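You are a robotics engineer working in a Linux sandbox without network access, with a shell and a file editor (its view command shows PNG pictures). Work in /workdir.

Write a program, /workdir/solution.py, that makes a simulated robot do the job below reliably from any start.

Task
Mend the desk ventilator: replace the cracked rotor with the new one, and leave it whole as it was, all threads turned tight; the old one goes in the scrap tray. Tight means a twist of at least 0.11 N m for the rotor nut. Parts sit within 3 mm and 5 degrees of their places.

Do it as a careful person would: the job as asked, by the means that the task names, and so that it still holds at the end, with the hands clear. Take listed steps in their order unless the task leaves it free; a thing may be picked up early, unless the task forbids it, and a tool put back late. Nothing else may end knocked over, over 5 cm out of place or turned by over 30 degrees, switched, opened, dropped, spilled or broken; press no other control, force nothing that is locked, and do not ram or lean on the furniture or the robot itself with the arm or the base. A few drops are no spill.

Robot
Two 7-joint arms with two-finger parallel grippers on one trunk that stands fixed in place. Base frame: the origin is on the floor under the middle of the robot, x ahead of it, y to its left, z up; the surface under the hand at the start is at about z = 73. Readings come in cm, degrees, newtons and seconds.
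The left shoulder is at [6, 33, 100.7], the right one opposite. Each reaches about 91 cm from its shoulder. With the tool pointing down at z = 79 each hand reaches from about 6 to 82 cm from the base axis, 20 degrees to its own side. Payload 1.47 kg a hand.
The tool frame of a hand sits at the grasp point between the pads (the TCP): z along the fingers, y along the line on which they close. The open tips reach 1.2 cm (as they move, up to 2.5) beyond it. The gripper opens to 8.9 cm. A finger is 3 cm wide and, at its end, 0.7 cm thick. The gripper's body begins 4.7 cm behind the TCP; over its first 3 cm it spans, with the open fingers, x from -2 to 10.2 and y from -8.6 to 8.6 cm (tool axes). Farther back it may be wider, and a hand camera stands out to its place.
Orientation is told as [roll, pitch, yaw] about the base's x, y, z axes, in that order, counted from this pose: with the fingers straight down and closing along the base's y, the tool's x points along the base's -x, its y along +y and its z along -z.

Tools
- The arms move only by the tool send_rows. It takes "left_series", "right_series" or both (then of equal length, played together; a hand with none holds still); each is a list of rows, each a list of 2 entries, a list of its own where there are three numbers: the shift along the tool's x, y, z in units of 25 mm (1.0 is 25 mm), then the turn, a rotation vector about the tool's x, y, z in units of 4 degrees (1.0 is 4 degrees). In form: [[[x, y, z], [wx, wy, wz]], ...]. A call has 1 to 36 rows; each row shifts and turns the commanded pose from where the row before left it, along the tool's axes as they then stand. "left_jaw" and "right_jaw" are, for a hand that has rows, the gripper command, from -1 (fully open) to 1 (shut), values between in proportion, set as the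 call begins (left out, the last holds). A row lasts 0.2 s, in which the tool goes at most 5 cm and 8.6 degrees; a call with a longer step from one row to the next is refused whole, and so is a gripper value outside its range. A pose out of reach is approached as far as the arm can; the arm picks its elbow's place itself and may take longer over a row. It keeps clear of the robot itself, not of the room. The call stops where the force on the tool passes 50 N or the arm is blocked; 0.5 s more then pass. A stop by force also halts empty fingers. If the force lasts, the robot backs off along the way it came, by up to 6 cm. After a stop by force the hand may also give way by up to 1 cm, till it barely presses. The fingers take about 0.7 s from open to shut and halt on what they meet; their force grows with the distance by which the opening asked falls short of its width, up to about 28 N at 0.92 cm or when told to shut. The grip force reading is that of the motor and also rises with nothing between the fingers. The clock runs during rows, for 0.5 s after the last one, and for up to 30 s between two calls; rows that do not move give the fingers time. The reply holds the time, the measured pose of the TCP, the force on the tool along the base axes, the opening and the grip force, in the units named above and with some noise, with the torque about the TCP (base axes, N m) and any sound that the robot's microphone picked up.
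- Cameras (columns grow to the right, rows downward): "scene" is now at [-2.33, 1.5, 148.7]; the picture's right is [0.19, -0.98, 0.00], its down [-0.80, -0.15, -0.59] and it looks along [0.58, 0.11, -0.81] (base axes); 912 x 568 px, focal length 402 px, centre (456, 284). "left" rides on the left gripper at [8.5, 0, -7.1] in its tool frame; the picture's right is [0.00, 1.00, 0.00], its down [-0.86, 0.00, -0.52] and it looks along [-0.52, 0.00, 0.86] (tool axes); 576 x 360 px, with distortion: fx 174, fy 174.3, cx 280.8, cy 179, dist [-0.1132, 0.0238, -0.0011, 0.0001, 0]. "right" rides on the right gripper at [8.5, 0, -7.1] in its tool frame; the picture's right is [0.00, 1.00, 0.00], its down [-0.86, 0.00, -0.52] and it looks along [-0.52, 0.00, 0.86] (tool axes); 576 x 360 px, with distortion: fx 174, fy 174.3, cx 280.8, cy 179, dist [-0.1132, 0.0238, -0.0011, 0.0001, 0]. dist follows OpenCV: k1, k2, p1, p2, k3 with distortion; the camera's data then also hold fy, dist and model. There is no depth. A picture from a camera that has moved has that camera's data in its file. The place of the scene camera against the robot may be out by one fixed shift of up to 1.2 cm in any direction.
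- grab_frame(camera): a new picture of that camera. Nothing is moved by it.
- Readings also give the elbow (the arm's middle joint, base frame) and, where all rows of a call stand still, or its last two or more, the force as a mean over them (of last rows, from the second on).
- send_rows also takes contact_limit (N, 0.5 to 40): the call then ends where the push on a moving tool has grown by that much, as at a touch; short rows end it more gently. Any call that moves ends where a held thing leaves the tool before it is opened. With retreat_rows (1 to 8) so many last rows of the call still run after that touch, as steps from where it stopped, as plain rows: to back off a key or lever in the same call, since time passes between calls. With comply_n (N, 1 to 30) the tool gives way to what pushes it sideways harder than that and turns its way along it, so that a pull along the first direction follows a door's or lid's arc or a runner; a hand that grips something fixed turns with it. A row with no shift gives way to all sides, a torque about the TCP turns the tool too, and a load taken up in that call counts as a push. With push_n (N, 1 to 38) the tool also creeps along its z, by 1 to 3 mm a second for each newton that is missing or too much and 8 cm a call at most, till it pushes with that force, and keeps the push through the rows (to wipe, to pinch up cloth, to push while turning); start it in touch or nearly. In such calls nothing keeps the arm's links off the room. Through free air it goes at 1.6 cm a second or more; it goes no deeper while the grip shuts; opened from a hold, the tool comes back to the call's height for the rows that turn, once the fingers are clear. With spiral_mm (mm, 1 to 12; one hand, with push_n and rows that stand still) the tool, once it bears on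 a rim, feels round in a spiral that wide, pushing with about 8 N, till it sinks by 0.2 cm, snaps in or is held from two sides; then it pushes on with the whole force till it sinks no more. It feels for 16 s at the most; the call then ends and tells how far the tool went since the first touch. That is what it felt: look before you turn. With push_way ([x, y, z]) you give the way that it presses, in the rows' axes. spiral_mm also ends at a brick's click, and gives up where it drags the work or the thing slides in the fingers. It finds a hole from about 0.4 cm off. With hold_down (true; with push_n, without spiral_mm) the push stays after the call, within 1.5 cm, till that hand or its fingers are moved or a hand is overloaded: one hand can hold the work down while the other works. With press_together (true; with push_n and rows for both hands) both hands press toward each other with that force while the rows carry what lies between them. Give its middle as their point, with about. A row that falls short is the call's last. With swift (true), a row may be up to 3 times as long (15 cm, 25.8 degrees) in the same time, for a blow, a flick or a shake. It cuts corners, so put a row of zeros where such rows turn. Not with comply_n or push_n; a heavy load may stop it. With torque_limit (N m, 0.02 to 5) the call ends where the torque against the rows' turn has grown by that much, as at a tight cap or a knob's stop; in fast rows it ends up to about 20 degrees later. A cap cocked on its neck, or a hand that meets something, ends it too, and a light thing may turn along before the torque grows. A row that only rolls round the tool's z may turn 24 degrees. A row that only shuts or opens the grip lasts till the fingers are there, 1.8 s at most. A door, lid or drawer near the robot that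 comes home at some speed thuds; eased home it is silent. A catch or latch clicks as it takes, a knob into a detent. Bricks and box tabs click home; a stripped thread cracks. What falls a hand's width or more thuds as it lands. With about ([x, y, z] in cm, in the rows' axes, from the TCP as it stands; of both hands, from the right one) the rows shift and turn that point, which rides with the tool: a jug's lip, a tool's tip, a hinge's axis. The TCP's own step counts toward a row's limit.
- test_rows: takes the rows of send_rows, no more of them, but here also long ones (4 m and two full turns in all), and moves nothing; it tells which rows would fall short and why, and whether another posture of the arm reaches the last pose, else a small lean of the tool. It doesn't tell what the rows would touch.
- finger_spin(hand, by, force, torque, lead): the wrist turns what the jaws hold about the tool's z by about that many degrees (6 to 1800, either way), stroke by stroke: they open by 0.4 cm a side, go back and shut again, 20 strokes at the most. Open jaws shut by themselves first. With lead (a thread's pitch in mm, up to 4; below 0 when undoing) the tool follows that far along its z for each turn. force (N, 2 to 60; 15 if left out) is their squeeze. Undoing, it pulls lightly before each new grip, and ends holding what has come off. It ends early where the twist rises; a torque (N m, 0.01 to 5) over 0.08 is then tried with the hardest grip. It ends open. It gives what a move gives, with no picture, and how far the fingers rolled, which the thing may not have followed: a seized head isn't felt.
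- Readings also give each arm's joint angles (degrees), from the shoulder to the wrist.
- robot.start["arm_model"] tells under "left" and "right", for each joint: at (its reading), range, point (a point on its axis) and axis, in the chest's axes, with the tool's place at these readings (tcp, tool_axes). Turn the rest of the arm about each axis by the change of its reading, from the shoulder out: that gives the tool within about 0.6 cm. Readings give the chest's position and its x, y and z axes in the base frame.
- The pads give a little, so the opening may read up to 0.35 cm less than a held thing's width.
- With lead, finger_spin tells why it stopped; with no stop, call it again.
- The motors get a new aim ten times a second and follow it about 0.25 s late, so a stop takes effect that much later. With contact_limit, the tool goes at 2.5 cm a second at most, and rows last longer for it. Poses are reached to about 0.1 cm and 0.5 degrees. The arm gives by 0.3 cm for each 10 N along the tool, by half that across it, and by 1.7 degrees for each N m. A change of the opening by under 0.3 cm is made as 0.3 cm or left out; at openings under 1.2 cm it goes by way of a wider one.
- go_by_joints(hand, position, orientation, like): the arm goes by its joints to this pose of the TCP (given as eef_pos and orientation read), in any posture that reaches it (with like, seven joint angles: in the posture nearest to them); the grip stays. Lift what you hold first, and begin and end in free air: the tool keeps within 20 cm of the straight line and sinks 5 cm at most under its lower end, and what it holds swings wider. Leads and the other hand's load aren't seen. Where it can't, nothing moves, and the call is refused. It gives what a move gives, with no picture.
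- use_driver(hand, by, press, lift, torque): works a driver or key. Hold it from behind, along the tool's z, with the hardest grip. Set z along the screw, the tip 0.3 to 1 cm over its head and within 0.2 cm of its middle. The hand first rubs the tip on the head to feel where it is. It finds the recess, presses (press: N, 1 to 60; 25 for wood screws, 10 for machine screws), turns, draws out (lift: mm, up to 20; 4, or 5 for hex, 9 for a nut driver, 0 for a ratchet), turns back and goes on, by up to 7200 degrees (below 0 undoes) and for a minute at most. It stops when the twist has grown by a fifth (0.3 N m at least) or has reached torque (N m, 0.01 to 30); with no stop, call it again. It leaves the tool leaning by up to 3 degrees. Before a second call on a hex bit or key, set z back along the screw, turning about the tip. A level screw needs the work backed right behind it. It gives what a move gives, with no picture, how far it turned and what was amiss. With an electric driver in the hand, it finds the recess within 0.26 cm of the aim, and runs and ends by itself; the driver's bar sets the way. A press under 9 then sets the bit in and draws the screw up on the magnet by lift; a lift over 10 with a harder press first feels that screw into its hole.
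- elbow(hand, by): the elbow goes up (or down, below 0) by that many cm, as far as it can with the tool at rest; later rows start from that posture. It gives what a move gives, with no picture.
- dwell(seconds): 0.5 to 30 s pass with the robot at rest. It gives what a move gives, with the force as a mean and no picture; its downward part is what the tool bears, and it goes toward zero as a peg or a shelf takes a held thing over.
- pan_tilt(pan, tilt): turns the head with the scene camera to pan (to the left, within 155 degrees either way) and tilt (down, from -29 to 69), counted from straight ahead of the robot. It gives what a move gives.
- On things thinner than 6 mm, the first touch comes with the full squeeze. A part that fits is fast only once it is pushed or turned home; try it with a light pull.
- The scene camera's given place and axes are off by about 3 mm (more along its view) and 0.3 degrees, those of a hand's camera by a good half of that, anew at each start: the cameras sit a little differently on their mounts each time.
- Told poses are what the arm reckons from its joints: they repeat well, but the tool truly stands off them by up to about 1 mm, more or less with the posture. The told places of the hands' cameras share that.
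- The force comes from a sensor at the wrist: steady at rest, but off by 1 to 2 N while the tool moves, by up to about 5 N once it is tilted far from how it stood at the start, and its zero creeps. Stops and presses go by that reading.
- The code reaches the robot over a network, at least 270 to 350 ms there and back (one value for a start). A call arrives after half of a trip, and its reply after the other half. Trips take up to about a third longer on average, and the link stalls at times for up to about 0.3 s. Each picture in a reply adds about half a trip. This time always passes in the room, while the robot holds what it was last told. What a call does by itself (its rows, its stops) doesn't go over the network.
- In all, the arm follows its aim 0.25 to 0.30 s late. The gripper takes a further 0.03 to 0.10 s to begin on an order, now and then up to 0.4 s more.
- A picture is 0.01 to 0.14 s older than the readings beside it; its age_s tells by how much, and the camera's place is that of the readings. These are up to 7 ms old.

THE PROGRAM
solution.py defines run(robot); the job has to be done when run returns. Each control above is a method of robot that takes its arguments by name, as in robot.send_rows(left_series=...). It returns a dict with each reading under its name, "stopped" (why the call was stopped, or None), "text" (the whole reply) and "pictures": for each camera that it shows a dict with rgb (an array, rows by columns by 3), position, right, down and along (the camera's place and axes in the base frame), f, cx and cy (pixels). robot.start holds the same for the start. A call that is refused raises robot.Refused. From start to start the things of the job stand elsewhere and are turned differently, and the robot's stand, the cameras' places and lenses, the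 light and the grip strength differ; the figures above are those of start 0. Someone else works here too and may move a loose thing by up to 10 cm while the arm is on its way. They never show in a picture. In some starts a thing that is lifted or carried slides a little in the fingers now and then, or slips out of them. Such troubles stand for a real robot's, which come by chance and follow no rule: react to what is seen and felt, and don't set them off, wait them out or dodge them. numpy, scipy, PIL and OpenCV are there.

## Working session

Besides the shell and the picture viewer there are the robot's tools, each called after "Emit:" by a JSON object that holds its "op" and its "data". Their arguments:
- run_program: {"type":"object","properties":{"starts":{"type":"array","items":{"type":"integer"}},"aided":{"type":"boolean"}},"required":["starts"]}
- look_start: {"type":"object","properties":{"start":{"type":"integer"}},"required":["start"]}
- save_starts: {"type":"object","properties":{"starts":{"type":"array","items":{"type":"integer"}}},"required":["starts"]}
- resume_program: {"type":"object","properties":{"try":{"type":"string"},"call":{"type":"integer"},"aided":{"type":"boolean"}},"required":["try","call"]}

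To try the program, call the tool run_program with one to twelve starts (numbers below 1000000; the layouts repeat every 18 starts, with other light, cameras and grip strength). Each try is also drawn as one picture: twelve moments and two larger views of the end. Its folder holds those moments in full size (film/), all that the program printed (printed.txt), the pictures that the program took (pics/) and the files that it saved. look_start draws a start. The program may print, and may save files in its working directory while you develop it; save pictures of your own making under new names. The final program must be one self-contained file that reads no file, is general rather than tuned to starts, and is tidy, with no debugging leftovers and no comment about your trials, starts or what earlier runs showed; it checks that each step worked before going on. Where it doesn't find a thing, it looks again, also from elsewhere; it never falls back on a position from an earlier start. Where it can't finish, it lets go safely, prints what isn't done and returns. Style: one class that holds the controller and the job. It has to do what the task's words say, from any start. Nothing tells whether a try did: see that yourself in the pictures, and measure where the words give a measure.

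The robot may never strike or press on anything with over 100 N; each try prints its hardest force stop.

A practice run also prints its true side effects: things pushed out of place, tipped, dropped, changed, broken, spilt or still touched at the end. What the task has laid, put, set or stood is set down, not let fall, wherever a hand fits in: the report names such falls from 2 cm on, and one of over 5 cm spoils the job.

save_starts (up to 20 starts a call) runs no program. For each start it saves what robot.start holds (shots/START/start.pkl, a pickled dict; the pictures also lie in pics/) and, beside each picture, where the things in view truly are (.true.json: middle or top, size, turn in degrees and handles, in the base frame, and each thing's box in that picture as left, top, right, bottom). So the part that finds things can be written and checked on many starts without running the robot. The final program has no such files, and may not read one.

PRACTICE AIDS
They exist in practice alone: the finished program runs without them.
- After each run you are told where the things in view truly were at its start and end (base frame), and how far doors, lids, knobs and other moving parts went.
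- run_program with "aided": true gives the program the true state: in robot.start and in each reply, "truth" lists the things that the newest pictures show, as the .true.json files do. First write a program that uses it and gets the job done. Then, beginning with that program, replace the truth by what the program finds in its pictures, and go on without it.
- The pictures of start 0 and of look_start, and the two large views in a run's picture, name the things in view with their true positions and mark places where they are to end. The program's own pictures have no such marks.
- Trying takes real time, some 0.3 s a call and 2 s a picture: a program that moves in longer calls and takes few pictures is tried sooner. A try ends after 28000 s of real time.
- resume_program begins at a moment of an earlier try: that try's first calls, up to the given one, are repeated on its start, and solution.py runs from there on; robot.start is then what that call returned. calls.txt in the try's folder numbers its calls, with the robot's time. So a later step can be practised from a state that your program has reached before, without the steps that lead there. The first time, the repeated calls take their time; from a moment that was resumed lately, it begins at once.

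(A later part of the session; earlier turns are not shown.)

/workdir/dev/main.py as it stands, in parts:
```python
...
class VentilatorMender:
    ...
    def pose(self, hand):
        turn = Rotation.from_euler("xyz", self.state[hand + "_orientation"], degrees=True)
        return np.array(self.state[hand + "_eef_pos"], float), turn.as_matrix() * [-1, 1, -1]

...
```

Emit:
{"op": "run_program", "data": {"starts": [1,2,3,4,5,6,8,9,10,11,12,13], "aided": true}}

```text
start 1: the program ran to its end; ended at 1038 s after 331 calls; force stops 0; side effects: none; picture: runs/026_start1/film.png
truly, at the start (base frame, cm): new rotor middle [37.4, 9.7, 74.4], turned -137.0 degrees; front guard middle [59.0, -2.0, 87.9], turned -90.0 degrees; rotor nut middle [59.0, -2.0, 86.0], turned -90.0 degrees; guard clip middle [59.0, 8.8, 87.2], turned -90.0 degrees; guard clip middle [59.0, -12.8, 87.2], turned -90.0 degrees; cracked rotor middle [59.0, -2.6, 83.6], turned -90.0 degrees; scrap top [69.0, 25.3, 73.4], turned -92.0 degrees; herring can middle [53.7, -26.3, 77.8], turned -56.0 degrees; desk ventilator middle [59.0, -2.0, 80.1], turned -90.0 degrees; tomato paste can middle [62.0, -26.3, 77.8], turned -100.0 degrees; tomato paste can middle [53.7, -34.6, 77.8], turned -73.0 degrees; tomato paste can middle [62.0, -34.6, 77.8], turned -88.0 degrees; card tray middle [62.0, -30.5, 74.7], turned -90.0 degrees; herring can middle [70.3, -26.3, 77.8], turned -140.0 degrees; herring can middle [70.3, -34.6, 77.8], turned -139.0 degrees; divider middle [64.0, -42.7, 78.2], turned -90.0 degrees
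truly, at the end (base frame, cm): new rotor middle [58.5, -2.4, 83.6], turned -137.0 degrees; front guard middle [59.0, -1.8, 87.9], turned -134.0 degrees; rotor nut middle [58.9, -1.9, 86.0], turned -133.0 degrees; guard clip middle [58.8, 8.9, 87.2], turned -89.0 degrees; guard clip middle [59.1, -12.7, 87.2], turned -89.0 degrees; cracked rotor middle [69.3, 24.7, 74.8], turned -62.0 degrees; scrap top [69.0, 25.3, 73.4], turned -92.0 degrees; tomato paste can middle [53.7, -34.6, 77.8], turned -73.0 degrees; herring can middle [53.7, -26.3, 77.8], turned -56.0 degrees; tomato paste can middle [62.0, -34.6, 77.8], turned -88.0 degrees; divider middle [64.0, -42.7, 78.2], turned -90.0 degrees; divider middle [64.0, -45.5, 78.2], turned -90.0 degrees; divider middle [64.0, -48.3, 78.2], turned -90.0 degrees; tomato paste can middle [62.0, -26.3, 77.8], turned -100.0 degrees; divider block middle [64.0, -45.5, 74.2], turned 0.0 degrees; card tray middle [62.0, -30.5, 74.7], turned -90.0 degrees
Done.

start 2: the program ran to its end; ended at 1037 s after 332 calls; force stops 0; side effects: none; picture: runs/026_start2/film.png
truly, at the start (base frame, cm): new rotor middle [48.3, 21.4, 74.4], turned 82.0 degrees; front guard middle [59.0, -2.0, 87.9], turned -90.0 degrees; rotor nut middle [59.0, -2.0, 86.0], turned -90.0 degrees; guard clip middle [59.0, 8.8, 87.2], turned -90.0 degrees; guard clip middle [59.0, -12.8, 87.2], turned -90.0 degrees; cracked rotor middle [59.0, -2.6, 83.6], turned -90.0 degrees; scrap top [71.6, 23.5, 73.4], turned -79.0 degrees; herring can middle [53.7, -26.3, 77.8], turned -56.0 degrees; desk ventilator middle [59.0, -2.0, 80.1], turned -90.0 degrees; tomato paste can middle [53.7, -34.6, 77.8], turned -73.0 degrees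; tomato paste can middle [62.0, -26.3, 77.8], turned -100.0 degrees
truly, at the end (base frame, cm): new rotor middle [58.7, -1.3, 83.6], turned 77.0 degrees; front guard middle [58.4, -1.9, 87.9], turned -136.0 degrees; rotor nut middle [58.5, -1.9, 86.0], turned -140.0 degrees; guard clip middle [59.6, 8.8, 87.2], turned -90.0 degrees; guard clip middle [57.5, -12.7, 87.2], turned -89.0 degrees; cracked rotor middle [71.9, 22.9, 74.8], turned -66.0 degrees; scrap top [71.6, 23.5, 73.4], turned -79.0 degrees; tomato paste can middle [53.7, -34.6, 77.8], turned -73.0 degrees; herring can middle [53.7, -26.3, 77.8], turned -56.0 degrees; tomato paste can middle [62.0, -34.6, 77.8], turned -88.0 degrees; divider middle [64.0, -42.7, 78.2], turned -90.0 degrees; divider middle [64.0, -45.5, 78.2], turned -90.0 degrees; divider middle [64.0, -48.3, 78.2], turned -90.0 degrees; tomato paste can middle [62.0, -26.3, 77.8], turned -100.0 degrees; divider block middle [64.0, -45.5, 74.2], turned 0.0 degrees; card tray middle [62.0, -30.5, 74.7], turned -90.0 degrees
Done.

start 3: the program crashed; ended at 1062 s after 323 calls; force stops 0; side effects: none; picture: runs/026_start3/film.png
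truly, at the start (base frame, cm): new rotor middle [52.4, 27.3, 74.4], turned 64.0 degrees; front guard middle [59.0, -2.0, 87.9], turned -90.0 degrees; rotor nut middle [59.0, -2.0, 86.0], turned -90.0 degrees; guard clip middle [59.0, 8.8, 87.2], turned -90.0 degrees; guard clip middle [59.0, -12.8, 87.2], turned -90.0 degrees; cracked rotor middle [59.0, -2.6, 83.6], turned -90.0 degrees; scrap top [79.3, 20.8, 73.4], turned -90.0 degrees; herring can middle [53.7, -26.3, 77.8], turned -56.0 degrees; desk ventilator middle [59.0, -2.0, 80.1], turned -90.0 degrees; tomato paste can middle [62.0, -26.3, 77.8], turned -100.0 degrees; tomato paste can middle [53.7, -34.6, 77.8], turned -73.0 degrees; tomato paste can middle [62.0, -34.6, 77.8], turned -88.0 degrees; card tray middle [62.0, -30.5, 74.7], turned -90.0 degrees; herring can middle [70.3, -26.3, 77.8], turned -140.0 degrees; herring can middle [70.3, -34.6, 77.8], turned -139.0 degrees; divider middle [64.0, -42.7, 78.2], turned -90.0 degrees
truly, at the end (base frame, cm): new rotor middle [60.2, -0.3, 83.6], turned 55.0 degrees; front guard middle [59.8, -0.7, 87.9], turned -133.0 degrees; rotor nut middle [59.8, -0.8, 86.0], turned -153.0 degrees; guard clip middle [60.9, 10.0, 87.2], turned -90.0 degrees; guard clip middle [30.6, -27.4, 74.3], turned 19.0 degrees; cracked rotor middle [79.7, 20.2, 74.8], turned -64.0 degrees; scrap top [79.3, 20.8, 73.4], turned -90.0 degrees; tomato paste can middle [53.7, -34.6, 77.8], turned -73.0 degrees; herring can middle [53.7, -26.3, 77.8], turned -56.0 degrees; tomato paste can middle [62.0, -34.6, 77.8], turned -88.0 degrees; divider middle [64.0, -42.7, 78.2], turned -90.0 degrees; divider middle [64.0, -45.5, 78.2], turned -90.0 degrees; divider middle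 [64.0, -48.3, 78.2], turned -90.0 degrees; tomato paste can middle [62.0, -26.3, 77.8], turned -100.0 degrees; divider block middle [64.0, -45.5, 74.2], turned 0.0 degrees; card tray middle [62.0, -30.5, 74.7], turned -90.0 degrees
Setback in 'take the right clip off': the right clip is not in the fingers
Traceback (most recent call last):
  File "solution.py", line 632, in run
    Main(robot).run()
    ~~~~~~~~~~~~~~~^^
  File "solution.py", line 77, in run
    while steps and self.attempt(*steps[0]):
                    ~~~~~~~~~~~~^^^^^^^^^^^
  File "solution.py", line 86, in attempt
    step()
    ~~~~^^
  File "solution.py", line 211, in fit_clip
    self.pick_up(clip)
    ~~~~~~~~~~~~^^^^^^
  File "solution.py", line 271, in pick_up
    place = self.find_loose(part, self.places.get(part.name))
  File "solution.py", line 384, in find_loose
    place = self.sight(part, seen, TABLE, self.clear_yaw(part.hand, seen), within=12.0)
                                          ~~~~~~~~~~~~~~^^^^^^^^^^^^^^^^^
  File "solution.py", line 472, in clear_yaw
    middle = self.toward_shoulder(place, hand)      # the yaw at which the wrist joint is centred
  File "solution.py", line 451, in toward_shoulder
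    x, y = np.subtract(SHOULDER[hand], place[:2])
                                       ~~~~~^^^^
TypeError: 'NoneType' object is not subscriptable

start 4: the program ran to its end; ended at 1007 s after 333 calls; force stops 0; side effects: none; picture: runs/026_start4/film.png
truly, at the start (base frame, cm): new rotor middle [49.2, 34.8, 74.4], turned -109.0 degrees; front guard middle [59.0, 3.0, 87.9], turned -90.0 degrees; rotor nut middle [59.0, 3.0, 86.0], turned -90.0 degrees; guard clip middle [59.0, 13.8, 87.2], turned -90.0 degrees; guard clip middle [59.0, -7.8, 87.2], turned -90.0 degrees; cracked rotor middle [59.0, 2.4, 83.6], turned -90.0 degrees; scrap top [75.0, 29.5, 73.4], turned -77.0 degrees; herring can middle [53.7, -21.3, 77.8], turned -56.0 degrees; tomato paste can middle [53.7, -29.6, 77.8], turned -73.0 degrees; desk ventilator middle [59.0, 3.0, 80.1], turned -90.0 degrees; tomato paste can middle [62.0, -21.3, 77.8], turned -100.0 degrees; tomato paste can middle [62.0, -29.6, 77.8], turned -88.0 degrees; card tray middle [62.0, -25.5, 74.7], turned -90.0 degrees
truly, at the end (base frame, cm): new rotor middle [58.6, 2.5, 83.6], turned -108.0 degrees; front guard middle [58.8, 3.0, 87.9], turned -135.0 degrees; rotor nut middle [58.8, 3.1, 86.1], turned -82.0 degrees; guard clip middle [58.8, 13.9, 87.2], turned -90.0 degrees; guard clip middle [58.8, -7.7, 87.2], turned -89.0 degrees; cracked rotor middle [75.3, 28.9, 74.8], turned -63.0 degrees; scrap top [75.0, 29.5, 73.4], turned -77.0 degrees; tomato paste can middle [53.7, -29.6, 77.8], turned -73.0 degrees; divider middle [64.0, -43.3, 78.2], turned -90.0 degrees; divider middle [64.0, -40.5, 78.2], turned -90.0 degrees; divider middle [64.0, -37.7, 78.2], turned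 -90.0 degrees; tomato paste can middle [62.0, -29.6, 77.8], turned -88.0 degrees; herring can middle [53.7, -21.3, 77.8], turned -56.0 degrees; desk ventilator middle [58.8, 3.1, 80.1], turned -90.0 degrees; divider block middle [64.0, -40.5, 74.2], turned 0.0 degrees; tomato paste can middle [62.0, -21.3, 77.8], turned -100.0 degrees
Done.

start 5: the program ran to its end; ended at 1000 s after 324 calls; force stops 0; side effects: none; picture: runs/026_start5/film.png
truly, at the start (base frame, cm): new rotor middle [45.0, 24.8, 74.4], turned 135.0 degrees; front guard middle [59.0, -2.0, 87.9], turned -90.0 degrees; rotor nut middle [59.0, -2.0, 86.0], turned -90.0 degrees; guard clip middle [59.0, 8.8, 87.2], turned -90.0 degrees; guard clip middle [59.0, -12.8, 87.2], turned -90.0 degrees; cracked rotor middle [59.0, -2.6, 83.6], turned -90.0 degrees; scrap top [70.4, 24.4, 73.4], turned -96.0 degrees; desk ventilator middle [59.0, -2.0, 80.1], turned -90.0 degrees; herring can middle [53.7, -26.4, 77.8], turned -56.0 degrees; tomato paste can middle [53.7, -34.7, 77.8], turned -73.0 degrees; scrap tray middle [70.4, 24.4, 74.4], turned -96.0 degrees; tomato paste can middle [62.0, -26.3, 77.8], turned -100.0 degrees
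truly, at the end (base frame, cm): new rotor middle [58.6, -1.6, 83.6], turned 134.0 degrees; front guard middle [59.0, -2.0, 87.9], turned -136.0 degrees; rotor nut middle [59.0, -2.0, 86.1], turned -85.0 degrees; guard clip middle [59.2, 8.8, 87.2], turned -90.0 degrees; guard clip middle [58.8, -12.8, 87.2], turned -90.0 degrees; cracked rotor middle [70.6, 24.0, 74.8], turned -64.0 degrees; scrap top [70.4, 24.4, 73.4], turned -96.0 degrees; tomato paste can middle [53.7, -34.7, 77.8], turned -73.0 degrees; herring can middle [53.7, -26.4, 77.8], turned -56.0 degrees; tomato paste can middle [62.0, -34.7, 77.8], turned -88.0 degrees; divider middle [64.0, -42.7, 78.2], turned -90.0 degrees; divider middle [64.0, -45.5, 78.2], turned -90.0 degrees; divider middle [64.0, -48.3, 78.2], turned -90.0 degrees; tomato paste can middle [62.0, -26.3, 77.8], turned -100.0 degrees; divider block middle [64.0, -45.5, 74.2], turned 0.0 degrees; card tray middle [62.0, -30.5, 74.7], turned -90.0 degrees
Done.

start 6: the program ran to its end; ended at 1052 s after 327 calls; force stops 0; side effects: none; picture: runs/026_start6/film.png
truly, at the start (base frame, cm): new rotor middle [42.9, 29.5, 74.4], turned 46.0 degrees; front guard middle [64.0, 3.0, 87.9], turned -90.0 degrees; rotor nut middle [64.0, 3.0, 86.0], turned -90.0 degrees; guard clip middle [64.0, 13.8, 87.2], turned -90.0 degrees; guard clip middle [64.0, -7.8, 87.2], turned -90.0 degrees; cracked rotor middle [64.0, 2.4, 83.6], turned -90.0 degrees; scrap top [75.8, 31.8, 73.4], turned -89.0 degrees; herring can middle [58.7, -21.4, 77.8], turned -56.0 degrees; desk ventilator middle [64.0, 3.0, 80.1], turned -90.0 degrees; tomato paste can middle [58.7, -29.7, 77.8], turned -73.0 degrees; tomato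 paste can middle [67.0, -21.3, 77.8], turned -100.0 degrees
truly, at the end (base frame, cm): new rotor middle [64.3, 3.4, 83.6], turned 45.0 degrees; front guard middle [63.7, 3.1, 87.9], turned -135.0 degrees; rotor nut middle [63.8, 3.0, 86.1], turned -78.0 degrees; guard clip middle [64.0, 13.8, 87.2], turned -91.0 degrees; guard clip middle [63.7, -7.8, 87.2], turned -90.0 degrees; cracked rotor middle [76.0, 31.2, 74.8], turned -63.0 degrees; scrap top [75.8, 31.8, 73.4], turned -89.0 degrees; tomato paste can middle [58.7, -29.7, 77.8], turned -73.0 degrees; herring can middle [58.7, -21.4, 77.8], turned -56.0 degrees; divider middle [69.0, -43.3, 78.2], turned -90.0 degrees; divider middle [69.0, -40.5, 78.2], turned -90.0 degrees; tomato paste can middle [67.0, -29.7, 77.8], turned -88.0 degrees; divider middle [69.0, -37.7, 78.2], turned -90.0 degrees; desk ventilator middle [63.8, 3.0, 80.1], turned -91.0 degrees; divider block middle [69.0, -40.5, 74.2], turned 0.0 degrees; tomato paste can middle [67.0, -21.3, 77.8], turned -100.0 degrees
Done.

start 8: the program ran to its end; ended at 1122 s after 405 calls; force stops 0; side effects: none; picture: runs/026_start8/film.png
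truly, at the start (base frame, cm): new rotor middle [40.2, 23.8, 74.4], turned 19.0 degrees; front guard middle [59.0, -2.0, 87.9], turned -90.0 degrees; rotor nut middle [59.0, -2.0, 86.0], turned -90.0 degrees; guard clip middle [59.0, 8.8, 87.2], turned -90.0 degrees; guard clip middle [59.0, -12.8, 87.2], turned -90.0 degrees; cracked rotor middle [59.0, -2.6, 83.6], turned -90.0 degrees; scrap top [68.9, 28.1, 73.4], turned -97.0 degrees; herring can middle [53.7, -26.4, 77.8], turned -56.0 degrees
truly, at the end (base frame, cm): new rotor middle [59.5, -4.9, 83.6], turned -45.0 degrees; front guard middle [34.8, -13.9, 75.4], turned -134.0 degrees; rotor nut middle [59.0, -4.5, 86.1], turned -152.0 degrees; guard clip middle [35.1, 4.0, 74.0], turned -134.0 degrees; guard clip middle [41.0, -29.0, 74.0], turned -89.0 degrees; cracked rotor middle [69.1, 27.1, 74.8], turned -63.0 degrees; scrap top [68.9, 28.1, 73.4], turned -97.0 degrees; tomato paste can middle [53.7, -34.7, 77.8], turned -73.0 degrees; herring can middle [53.7, -26.4, 77.8], turned -56.0 degrees; tomato paste can middle [62.0, -34.7, 77.8], turned -88.0 degrees; divider middle [64.0, -42.7, 78.2], turned -90.0 degrees; divider middle [64.0, -45.5, 78.2], turned -90.0 degrees; divider middle [64.0, -48.3, 78.2], turned -90.0 degrees; tomato paste can middle [62.0, -26.3, 77.8], turned -100.0 degrees; divider block middle [64.0, -45.5, 74.2], turned 0.0 degrees; card tray middle [62.0, -30.5, 74.7], turned -90.0 degrees
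Setback in 'tighten the nut': the nut is not tight yet
Setback in 'tighten the nut': the nut is not tight yet
Setback in 'fit the guard': stopped in row 8 (left hand): the arm was blocked (forearm on something outside); the commanded pose is now the measured one
Setback in clearing the left hand: stopped in row 2 (left hand): the arm was blocked (forearm on something outside); the commanded pose is now the measured one
Setback in 'fit the guard': stopped in row 2 (left hand): the arm was blocked; the commanded pose is now the measured one
Setback in clearing the left hand: stopped in row 3 (left hand): the arm was blocked (forearm on something outside); the commanded pose is now the measured one
Setback in 'fit the guard': stopped in row 2 (left hand): the arm was blocked (forearm on something outside); the commanded pose is now the measured one
Setback in clearing the left hand: stopped in row 3 (left hand): the arm was blocked (forearm on something outside); the commanded pose is now the measured one
Setback in 'fit the guard': stopped in row 2 (left hand): the arm was blocked (forearm on something outside); the commanded pose is now the measured one
Setback in clearing the left hand: stopped in row 3 (left hand): the arm was blocked (forearm on something outside); the commanded pose is now the measured one
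Setback in 'fit the guard': stopped in row 2 (left hand): the arm was blocked (forearm on something outside); the commanded pose is now the measured one
Setback in clearing the left hand: stopped in row 3 (left hand): the arm was blocked (forearm on something outside); the commanded pose is now the measured one
Setback in clearing the left hand: stopped in row 3 (left hand): the arm was blocked (forearm on something outside); the commanded pose is now the measured one
Not done: fit the guard; fit the left clip; fit the right clip

start 9: the program ran to its end; ended at 1004 s after 324 calls; force stops 0; side effects: none; picture: runs/026_start9/film.png
truly, at the start (base frame, cm): new rotor middle [56.9, 29.5, 74.4], turned -8.0 degrees; front guard middle [59.0, -2.0, 87.9], turned -90.0 degrees; rotor nut middle [59.0, -2.0, 86.0], turned -90.0 degrees; guard clip middle [59.0, 8.8, 87.2], turned -90.0 degrees; guard clip middle [59.0, -12.8, 87.2], turned -90.0 degrees; cracked rotor middle [59.0, -2.6, 83.6], turned -90.0 degrees; scrap top [78.0, 23.6, 73.4], turned -88.0 degrees; herring can middle [53.7, -26.3, 77.8], turned -56.0 degrees; desk ventilator middle [59.0, -2.0, 80.1], turned -90.0 degrees; tomato paste can middle [62.0, -26.3, 77.8], turned -100.0 degrees; tomato paste can middle [53.7, -34.6, 77.8], turned -73.0 degrees; tomato paste can middle [62.0, -34.6, 77.8], turned -88.0 degrees; card tray middle [62.0, -30.5, 74.7], turned -90.0 degrees; herring can middle [70.3, -26.3, 77.8], turned -140.0 degrees; herring can middle [70.3, -34.6, 77.8], turned -139.0 degrees
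truly, at the end (base frame, cm): new rotor middle [59.5, -2.0, 83.6], turned -8.0 degrees; front guard middle [58.8, -1.8, 87.9], turned -135.0 degrees; rotor nut middle [58.9, -1.9, 86.1], turned -128.0 degrees; guard clip middle [58.8, 8.9, 87.2], turned -134.0 degrees; guard clip middle [59.0, -12.7, 87.2], turned -90.0 degrees; cracked rotor middle [78.3, 23.0, 74.8], turned -63.0 degrees; scrap top [78.0, 23.6, 73.4], turned -88.0 degrees; tomato paste can middle [53.7, -34.6, 77.8], turned -73.0 degrees; herring can middle [53.7, -26.3, 77.8], turned -56.0 degrees; tomato paste can middle [62.0, -34.6, 77.8], turned -88.0 degrees; divider middle [64.0, -42.7, 78.2], turned -90.0 degrees; divider middle [64.0, -45.5, 78.2], turned -90.0 degrees; divider middle [64.0, -48.3, 78.2], turned -90.0 degrees; tomato paste can middle [62.0, -26.3, 77.8], turned -100.0 degrees; divider block middle [64.0, -45.5, 74.2], turned 0.0 degrees; card tray middle [62.0, -30.5, 74.7], turned -90.0 degrees
Done.

start 10: the program ran to its end; ended at 1039 s after 335 calls; force stops 0; side effects: none; picture: runs/026_start10/film.png
truly, at the start (base frame, cm): new rotor middle [43.1, 22.6, 74.4], turned -81.0 degrees; front guard middle [59.0, -2.0, 87.9], turned -90.0 degrees; rotor nut middle [59.0, -2.0, 86.0], turned -90.0 degrees; guard clip middle [59.0, 8.8, 87.2], turned -90.0 degrees; guard clip middle [59.0, -12.8, 87.2], turned -90.0 degrees; cracked rotor middle [59.0, -2.6, 83.6], turned -90.0 degrees; scrap top [73.5, 25.2, 73.4], turned -104.0 degrees; herring can middle [53.7, -26.3, 77.8], turned -56.0 degrees; desk ventilator middle [59.0, -2.0, 80.1], turned -90.0 degrees; tomato paste can middle [53.7, -34.6, 77.8], turned -73.0 degrees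; tomato paste can middle [62.0, -26.3, 77.8], turned -100.0 degrees; tomato paste can middle [62.0, -34.6, 77.8], turned -88.0 degrees
truly, at the end (base frame, cm): new rotor middle [58.9, -2.4, 83.6], turned -81.0 degrees; front guard middle [58.8, -1.8, 87.9], turned -134.0 degrees; rotor nut middle [58.8, -1.8, 86.0], turned -131.0 degrees; guard clip middle [58.6, 9.0, 87.2], turned -90.0 degrees; guard clip middle [59.0, -12.6, 87.2], turned -90.0 degrees; cracked rotor middle [73.9, 24.7, 74.8], turned -63.0 degrees; scrap top [73.5, 25.2, 73.4], turned -104.0 degrees; tomato paste can middle [53.7, -34.6, 77.8], turned -73.0 degrees; herring can middle [53.7, -26.3, 77.8], turned -56.0 degrees; tomato paste can middle [62.0, -34.6, 77.8], turned -88.0 degrees; divider middle [64.0, -42.7, 78.2], turned -90.0 degrees; divider middle [64.0, -45.5, 78.2], turned -90.0 degrees; divider middle [64.0, -48.3, 78.2], turned -90.0 degrees; tomato paste can middle [62.0, -26.3, 77.8], turned -100.0 degrees; divider block middle [64.0, -45.5, 74.2], turned 0.0 degrees; card tray middle [62.0, -30.5, 74.7], turned -90.0 degrees
Done.

start 11: the program ran to its end; ended at 1051 s after 342 calls; force stops 0; side effects: none; picture: runs/026_start11/film.png
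truly, at the start (base frame, cm): new rotor middle [48.0, 29.6, 74.4], turned 60.0 degrees; front guard middle [59.0, -2.0, 87.9], turned -90.0 degrees; rotor nut middle [59.0, -2.0, 86.0], turned -90.0 degrees; guard clip middle [59.0, 8.8, 87.2], turned -90.0 degrees; guard clip middle [59.0, -12.8, 87.2], turned -90.0 degrees; cracked rotor middle [59.0, -2.6, 83.6], turned -90.0 degrees; scrap top [74.7, 25.0, 73.4], turned -105.0 degrees; herring can middle [53.7, -26.3, 77.8], turned -56.0 degrees; desk ventilator middle [59.0, -2.0, 80.1], turned -90.0 degrees; tomato paste can middle [53.7, -34.6, 77.8], turned -73.0 degrees; tomato paste can middle [62.0, -26.3, 77.8], turned -100.0 degrees
truly, at the end (base frame, cm): new rotor middle [59.3, -1.4, 83.6], turned 66.0 degrees; front guard middle [59.0, -1.9, 87.9], turned -134.0 degrees; rotor nut middle [59.0, -1.9, 86.1], turned -9.0 degrees; guard clip middle [58.9, 8.9, 87.2], turned -136.0 degrees; guard clip middle [59.1, -12.7, 87.2], turned -89.0 degrees; cracked rotor middle [75.0, 24.3, 74.8], turned -59.0 degrees; scrap top [74.7, 25.0, 73.4], turned -105.0 degrees; tomato paste can middle [53.7, -34.6, 77.8], turned -73.0 degrees; herring can middle [53.7, -26.3, 77.8], turned -56.0 degrees; tomato paste can middle [62.0, -34.6, 77.8], turned -88.0 degrees; divider middle [64.0, -42.7, 78.2], turned -90.0 degrees; divider middle [64.0, -45.5, 78.2], turned -90.0 degrees; divider middle [64.0, -48.3, 78.2], turned -90.0 degrees; tomato paste can middle [62.0, -26.3, 77.8], turned -100.0 degrees; divider block middle [64.0, -45.5, 74.2], turned 0.0 degrees; card tray middle [62.0, -30.5, 74.7], turned -90.0 degrees
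Setback in 'take the guard off': stopped in row 5 (left hand): the held thing left the tool; the commanded pose is now the measured one
Done.

start 12: the program ran to its end; ended at 1003 s after 329 calls; force stops 0; side effects: none; picture: runs/026_start12/film.png
truly, at the start (base frame, cm): new rotor middle [42.3, 27.2, 74.4], turned 111.0 degrees; front guard middle [59.0, -2.0, 87.9], turned -90.0 degrees; rotor nut middle [59.0, -2.0, 86.0], turned -90.0 degrees; guard clip middle [59.0, 8.8, 87.2], turned -90.0 degrees; guard clip middle [59.0, -12.8, 87.2], turned -90.0 degrees; cracked rotor middle [59.0, -2.6, 83.6], turned -90.0 degrees; scrap top [80.4, 21.9, 73.4], turned -92.0 degrees; herring can middle [53.7, -26.4, 77.8], turned -56.0 degrees; desk ventilator middle [59.0, -2.0, 80.1], turned -90.0 degrees; tomato paste can middle [62.0, -26.3, 77.8], turned -100.0 degrees; tomato paste can middle [53.7, -34.7, 77.8], turned -73.0 degrees; tomato paste can middle [62.0, -34.7, 77.8], turned -88.0 degrees; card tray middle [62.0, -30.5, 74.7], turned -90.0 degrees; herring can middle [70.3, -26.3, 77.8], turned -140.0 degrees; herring can middle [70.3, -34.6, 77.8], turned -139.0 degrees; divider middle [64.0, -42.7, 78.2], turned -90.0 degrees
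truly, at the end (base frame, cm): new rotor middle [58.7, -1.4, 83.6], turned 110.0 degrees; front guard middle [58.8, -1.9, 87.9], turned -133.0 degrees; rotor nut middle [58.9, -1.9, 86.1], turned -78.0 degrees; guard clip middle [59.0, 8.9, 87.2], turned -89.0 degrees; guard clip middle [58.8, -12.7, 87.2], turned -90.0 degrees; cracked rotor middle [80.7, 21.4, 74.8], turned -65.0 degrees; scrap top [80.4, 21.9, 73.4], turned -92.0 degrees; tomato paste can middle [53.7, -34.7, 77.8], turned -73.0 degrees; herring can middle [53.7, -26.4, 77.8], turned -56.0 degrees; tomato paste can middle [62.0, -34.7, 77.8], turned -88.0 degrees; divider middle [64.0, -42.7, 78.2], turned -90.0 degrees; divider middle [64.0, -45.5, 78.2], turned -90.0 degrees; divider middle [64.0, -48.3, 78.2], turned -90.0 degrees; tomato paste can middle [62.0, -26.3, 77.8], turned -100.0 degrees; divider block middle [64.0, -45.5, 74.2], turned 0.0 degrees; card tray middle [62.0, -30.5, 74.7], turned -90.0 degrees
Done.

start 13: the program ran to its end; ended at 1054 s after 330 calls; force stops 0; side effects: none; picture: runs/026_start13/film.png
truly, at the start (base frame, cm): new rotor middle [57.9, 25.9, 74.4], turned -1.0 degrees; front guard middle [59.0, 3.0, 87.9], turned -90.0 degrees; rotor nut middle [59.0, 3.0, 86.0], turned -90.0 degrees; guard clip middle [59.0, 13.8, 87.2], turned -90.0 degrees; guard clip middle [59.0, -7.8, 87.2], turned -90.0 degrees; cracked rotor middle [59.0, 2.4, 83.6], turned -90.0 degrees; scrap top [76.5, 28.3, 73.4], turned -87.0 degrees; desk ventilator middle [59.0, 3.0, 80.1], turned -90.0 degrees; herring can middle [53.7, -21.4, 77.8], turned -56.0 degrees
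truly, at the end (base frame, cm): new rotor middle [59.7, 3.0, 83.6], turned -1.0 degrees; front guard middle [59.0, 3.1, 87.9], turned -135.0 degrees; rotor nut middle [59.0, 3.1, 86.1], turned -81.0 degrees; guard clip middle [59.0, 13.9, 87.2], turned -91.0 degrees; guard clip middle [59.1, -7.7, 87.2], turned -90.0 degrees; cracked rotor middle [76.8, 27.8, 74.8], turned -64.0 degrees; scrap top [76.5, 28.3, 73.4], turned -87.0 degrees; tomato paste can middle [53.7, -29.7, 77.8], turned -73.0 degrees; divider middle [64.0, -43.3, 78.2], turned -90.0 degrees; divider middle [64.0, -40.5, 78.2], turned -90.0 degrees; divider middle [64.0, -37.7, 78.2], turned -90.0 degrees; tomato paste can middle [62.0, -29.7, 77.8], turned -88.0 degrees; herring can middle [53.7, -21.4, 77.8], turned -56.0 degrees; desk ventilator middle [59.0, 3.1, 80.1], turned -90.0 degrees; divider block middle [64.0, -40.5, 74.2], turned 0.0 degrees; tomato paste can middle [62.0, -21.3, 77.8], turned -100.0 degrees
Done.
```

```bash
cd /workdir; cat > dev/f.sh <<'E'
#!/bin/bash
sed 's/ o=\[[^]]*\]//; s/ J=\[[^]]*\]//; s/the commanded pose.*//; s/the left tool went since the first touch/went/; s/the right tool went since the first touch/went/; s/stopped in row . (\(left\|right\) hand): //' | cut -c1-${1:-200}
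E
chmod +x dev/f.sh
echo == 3; grep -B3 -m1 Setback runs/026_start3/log.txt | dev/f.sh; grep 'CLIP' runs/026_start3/log.txt | head -8;  grep 'CHANGED desk' runs/026_start3/log.txt
echo == 11; grep -B3 -m1 Setback runs/026_start11/log.txt | dev/f.sh; grep 'CHANGED front' runs/026_start11/log.txt
echo == 8; grep 'screw_nut_on>spin\|CHANGED desk\|leant' runs/026_start8/log.txt | dev/f.sh | head -20; grep ' tighten_nut l' runs/026_start8/log.txt | sed 's/.*o=\[[^,]*,[^,]*,\([^]]*\)\].*Tz=\([^ ]*\).*/\1:\2/' | paste -sd' '; grep -B8 -m1 "fit the guard" runs/026_start8/log.txt | cut -c1-190
```

```text
== 3
      CLIP [59.1, -12.8, 93.0] 1
#87 207.4 take_clip_off>put_aside>park>travel r  p=[40.92,-29.0,95.01] F=[0.2,0.5,0.2] Tz=0.0 gap=2.16 inhand [-0.1,0.02,2.01] tilt 1 
#88 209.7 take_clip_off>put_aside>park>set_down r  p=[41.01,-29.02,84.18] F=[0.4,0.0,0.5] Tz=-0.01 gap=0.0 inhand [4.95,8.38,9.82] tilt 107 ['the held thing left the tool; 
Setback in 'take the right clip off': the right clip is not in the fingers
      CLIP [59.0, 8.8, 87.2] 0
      CLIP [59.0, -12.8, 87.2] 0
      CLIP [59.1, 8.8, 92.8] 0
      CLIP [35.0, 4.0, 74.0] 0
      CLIP [59.1, -12.8, 93.0] 1
      CLIP [30.6, -27.4, 74.3] 110
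      CLIP [60.9, 10.0, 87.2] 0
      CHANGED desk ventilator [59.0, -1.9, 80.1] -90.0 -> [59.8, -0.8, 80.1] -96.0 0
== 11
#102 228.6 take_guard_off>grip l  p=[59.04,-1.92,91.8] F=[0.3,0.2,0.4] Tz=0.0 gap=6.05 
#103 230.5 take_guard_off>grip>jaw l  p=[59.02,-1.93,91.79] F=[0.4,0.0,0.1] Tz=-0.01 gap=4.12 
#104 232.6 take_guard_off>shift l  p=[59.03,-1.95,93.34] F=[0.2,0.3,-0.1] Tz=0.0 gap=1.45 ['the held thing left the tool; 
Setback in 'take the guard off': the held thing left the tool; 
      CHANGED front guard [58.9, -2.0, 87.9] -90.0 -> [58.9, -1.9, 91.1] -90.0 0
      CHANGED front guard [58.9, -1.9, 91.1] -90.0 -> [35.0, -14.1, 75.4] -135.0 0
      CHANGED front guard [35.0, -14.1, 75.4] -135.0 -> [59.0, -1.9, 87.9] -135.0 0
== 8
      CHANGED desk ventilator [58.8, -2.0, 80.1] -89.0 -> [58.7, -2.2, 80.1] -92.0 0
#206 703.3 screw_nut_on>spin l {'by': 1800,'torque': 0.07} p=[58.75,-1.92,87.84] F=[0.3,0.4,-0.2] Tz=0.02 gap=4.46 ['fingers rolled: 1160.0','strokes: 7']
#207 762.2 screw_nut_on>spin l {'by': 1800,'torque': 0.07} p=[58.79,-1.93,87.45] F=[0.3,0.4,0.0] Tz=0.03 gap=4.46 ['fingers rolled: 568.0','strokes: 6','stopped: the twist at the wrist rose to the tor
      CHANGED desk ventilator [58.6, -2.3, 80.1] -92.0 -> [59.0, -2.9, 80.1] -99.0 0
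      CHANGED desk ventilator [59.0, -2.9, 80.1] -99.0 -> [59.1, -3.7, 80.1] -103.0 0
#373 1072.7 fit_guard>survey>measure>travel>rest l  p=[51.44,8.84,99.58] F=[0.5,0.0,0.2] Tz=0.03 gap=4.57 ['the left forearm leant on something,up to 45 N','the arm was blocked (forearm on something o
#374 1074.0 let_go>release>jaw l  p=[51.38,8.82,99.62] F=[0.2,0.0,0.2] Tz=0.03 gap=6.16 ['the left forearm leant on something,up to 17 N']
#375 1075.5 let_go>release>shift l  p=[51.51,8.94,102.58] F=[0.4,0.0,0.0] Tz=0.03 gap=6.16 ['the left forearm leant on something,up to 17 N']
#376 1076.7 let_go>rest l  p=[50.9,9.68,102.76] F=[0.4,0.0,0.2] Tz=0.03 gap=6.16 ['the left forearm leant on something,up to 38 N','the arm was blocked (forearm on something outside); 
#377 1078.0 let_go>release>jaw r  p=[43.96,-41.92,104.03] F=[0.0,-0.8,0.2] Tz=-0.02 gap=8.53 ['the left forearm leant on something,up to 6 N']
#380 1082.8 fit_guard>survey>measure>travel>rest l  p=[50.54,9.43,103.01] F=[0.3,0.0,-0.1] Tz=0.03 gap=6.16 ['the left forearm leant on something,up to 40 N','hardest press of base,trunk or arm so far
#383 1086.9 let_go>rest l  p=[49.8,10.73,105.97] F=[-0.2,0.1,0.0] Tz=0.02 gap=7.78 ['the left forearm leant on something,up to 52 N','hardest press of base,trunk or arm so far: 34 N','the arm was bloc
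#384 1088.3 let_go>release>shift r  p=[44.02,-41.87,107.01] F=[0.0,-0.9,0.1] Tz=-0.01 gap=8.53 ['the left forearm leant on something,up to 12 N','hardest press of base,trunk or arm so far: 34 N']
#385 1089.7 let_go>rest r  p=[44.07,-42.03,104.04] F=[0.0,-1.2,0.3] Tz=0.0 gap=8.53 ['the left forearm leant on something,up to 10 N','hardest press of base,trunk or arm so far: 34 N']
#386 1091.6 fit_guard>survey>measure>travel>rest l  p=[49.62,10.65,105.99] F=[0.3,0.1,0.2] Tz=0.03 gap=7.78 ['the left forearm leant on something,up to 34 N','hardest press of base,trunk or arm so far
#389 1096.5 let_go>rest l  p=[48.84,11.82,108.52] F=[0.3,0.2,0.0] Tz=0.04 gap=8.86 ['the left forearm leant on something,up to 72 N','hardest press of base,trunk or arm so far: 34 N','the arm was bloc
#392 1101.3 fit_guard>survey>measure>travel>rest l  p=[48.51,12.26,108.41] F=[0.3,0.4,0.0] Tz=0.04 gap=8.86 ['the left forearm leant on something,up to 41 N','hardest press of base,trunk or arm so far
#394 1104.9 let_go>rest l  p=[47.98,13.41,110.45] F=[0.3,0.0,0.2] Tz=0.03 gap=8.89 ['the left forearm leant on something,up to 62 N','hardest press of base,trunk or arm so far: 34 N','the arm was bloc
#397 1109.6 fit_guard>survey>measure>travel>rest l  p=[47.64,13.72,110.24] F=[0.5,0.1,0.1] Tz=0.03 gap=8.89 ['the left forearm leant on something,up to 52 N','hardest press of base,trunk or arm so far
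#399 1113.3 let_go>rest l  p=[47.11,14.67,112.05] F=[0.2,0.7,-0.2] Tz=0.04 gap=8.86 ['the left forearm leant on something,up to 48 N','hardest press of base,trunk or arm so far: 34 N','the arm was blo
-90.0:0.03 -93.7:0.02 -97.9:0.03 -101.8:0.05 -105.9:0.04 -109.9:0.04 -114.0:0.03 -117.9:0.05 -121.9:0.05 -125.9:0.07 -129.9:0.06 -133.7:0.07 -137.9:0.07 -142.0:0.06 -145.9:0.05 -149.9:0.05 -153.9:0.06 -157.7:0.06 -161.9:0.05 -165.7:0.04 -169.9:0.06 -173.9:0.07 -178.0:0.04 178.2:0.04 174.1:0.06 170.1:0.07 166.1:0.06 162.2:0.07 158.4:0.06 154.2:0.06 150.2:0.06 146.3:0.07 142.3:0.07 138.4:0.06 134.2:0.05 130.1:0.05 126.0:0.06 122.3:0.05 118.1:0.05 114.1:0.06 110.3:0.04 -90.0:0.03 -94.0:0.03 -98.1:0.01 -102.1:0.0 -106.1:0.0 -110.2:0.0 -113.7:0.04 -117.8:0.05 -121.8:0.02 -125.8:0.02 -129.8:0.05 -133.9:0.07 -137.9:0.06 -142.0:0.04 -146.1:0.05 -150.0:0.02 -153.9:0.03 -158.1:0.01 -161.8:0.05 -165.9:0.03 -169.9:0.03 -173.8:0.04 -177.9:0.05 178.0:0.04 173.9:0.04 170.0:0.04 165.9:0.05 162.1:0.06 158.3:0.06 154.0:0.07 150.2:0.07 146.4:0.07 142.1:0.04 138.1:0.04 134.3:0.06 130.1:0.05 126.1:0.05 122.3:0.04 118.2:0.04 114.0:0.06 110.0:0.05 -90.3:0.03 -93.9:0.02 -97.7:0.02 -101.8:0.04 -105.7:0.02 -109.9:0.0 -113.8:0.01 -117.7:0.05 -121.6:0.06 -125.6:0.05 -129.9:0.06 -133.9:0.05 -138.0:0.06 -141.6:0.06 -145.7:0.06 -149.8:0.06 -154.0:0.04 -157.6:0.05 -161.8:0.05 -165.7:0.03 -169.7:0.05 -173.7:0.03 -177.7:0.06 178.2:0.04 174.4:0.06 170.4:0.05 166.5:0.1 162.5:0.08 158.4:0.12 154.2:0.13 149.9:0.07 145.9:-0.08 142.2:0.13 138.3:0.19
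#366 1059.9 tighten_nut l  p=[58.92,-4.05,87.91] o=[0.7,0.4,149.9] F=[2.0,-4.3,0.1] Tz=0.07 gap=2.95 J=[-3,59,66,73,-52,79,30] 
#367 1061.8 tighten_nut l  p=[58.8,-3.92,87.88] o=[0.4,-0.2,145.9] F=[-3.2,0.3,0.2] Tz=-0.08 gap=2.95 J=[-3,59,66,73,-52,80,26] 
#368 1063.8 tighten_nut l  p=[58.81,-3.9,87.88] o=[0.3,-0.1,142.2] F=[-3.3,-0.2,0.4] Tz=0.13 gap=2.95 J=[-3,59,66,73,-52,80,22] 
#369 1065.8 tighten_nut l  p=[58.84,-3.88,87.88] o=[0.2,0.0,138.3] F=[-2.8,-0.2,0.1] Tz=0.19 gap=2.95 J=[-3,59,66,73,-53,80,18] 
#370 1067.0 tighten_nut>release>jaw l  p=[59.09,-3.7,87.89] o=[0.3,0.0,138.2] F=[0.3,-0.1,0.2] Tz=0.03 gap=4.57 J=[-3,59,66,72,-53,80,18] 
#371 1068.7 tighten_nut>release>shift l  p=[59.05,-3.66,90.85] o=[0.3,-0.1,138.2] F=[0.6,0.0,-0.2] Tz=0.03 gap=4.57 J=[-3,58,68,70,-52,84,17] 
#372 1070.2 fit_guard>survey>measure>travel>rest>rise>shift l  p=[59.06,-3.72,95.0] o=[0.3,0.0,138.2] F=[0.2,0.0,-0.1] Tz=0.03 gap=4.57 J=[0,56,69,65,-50,88,15] 
#373 1072.7 fit_guard>survey>measure>travel>rest l  p=[51.44,8.84,99.58] o=[-0.2,0.3,137.9] F=[0.5,0.0,0.2] Tz=0.03 gap=4.57 J=[-41,42,91,101,-42,83,15] ['the left forearm leant on something
Setback in 'fit the guard': stopped in row 8 (left hand): the arm was blocked (forearm on something outside); the commanded pose is now the measured one
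```

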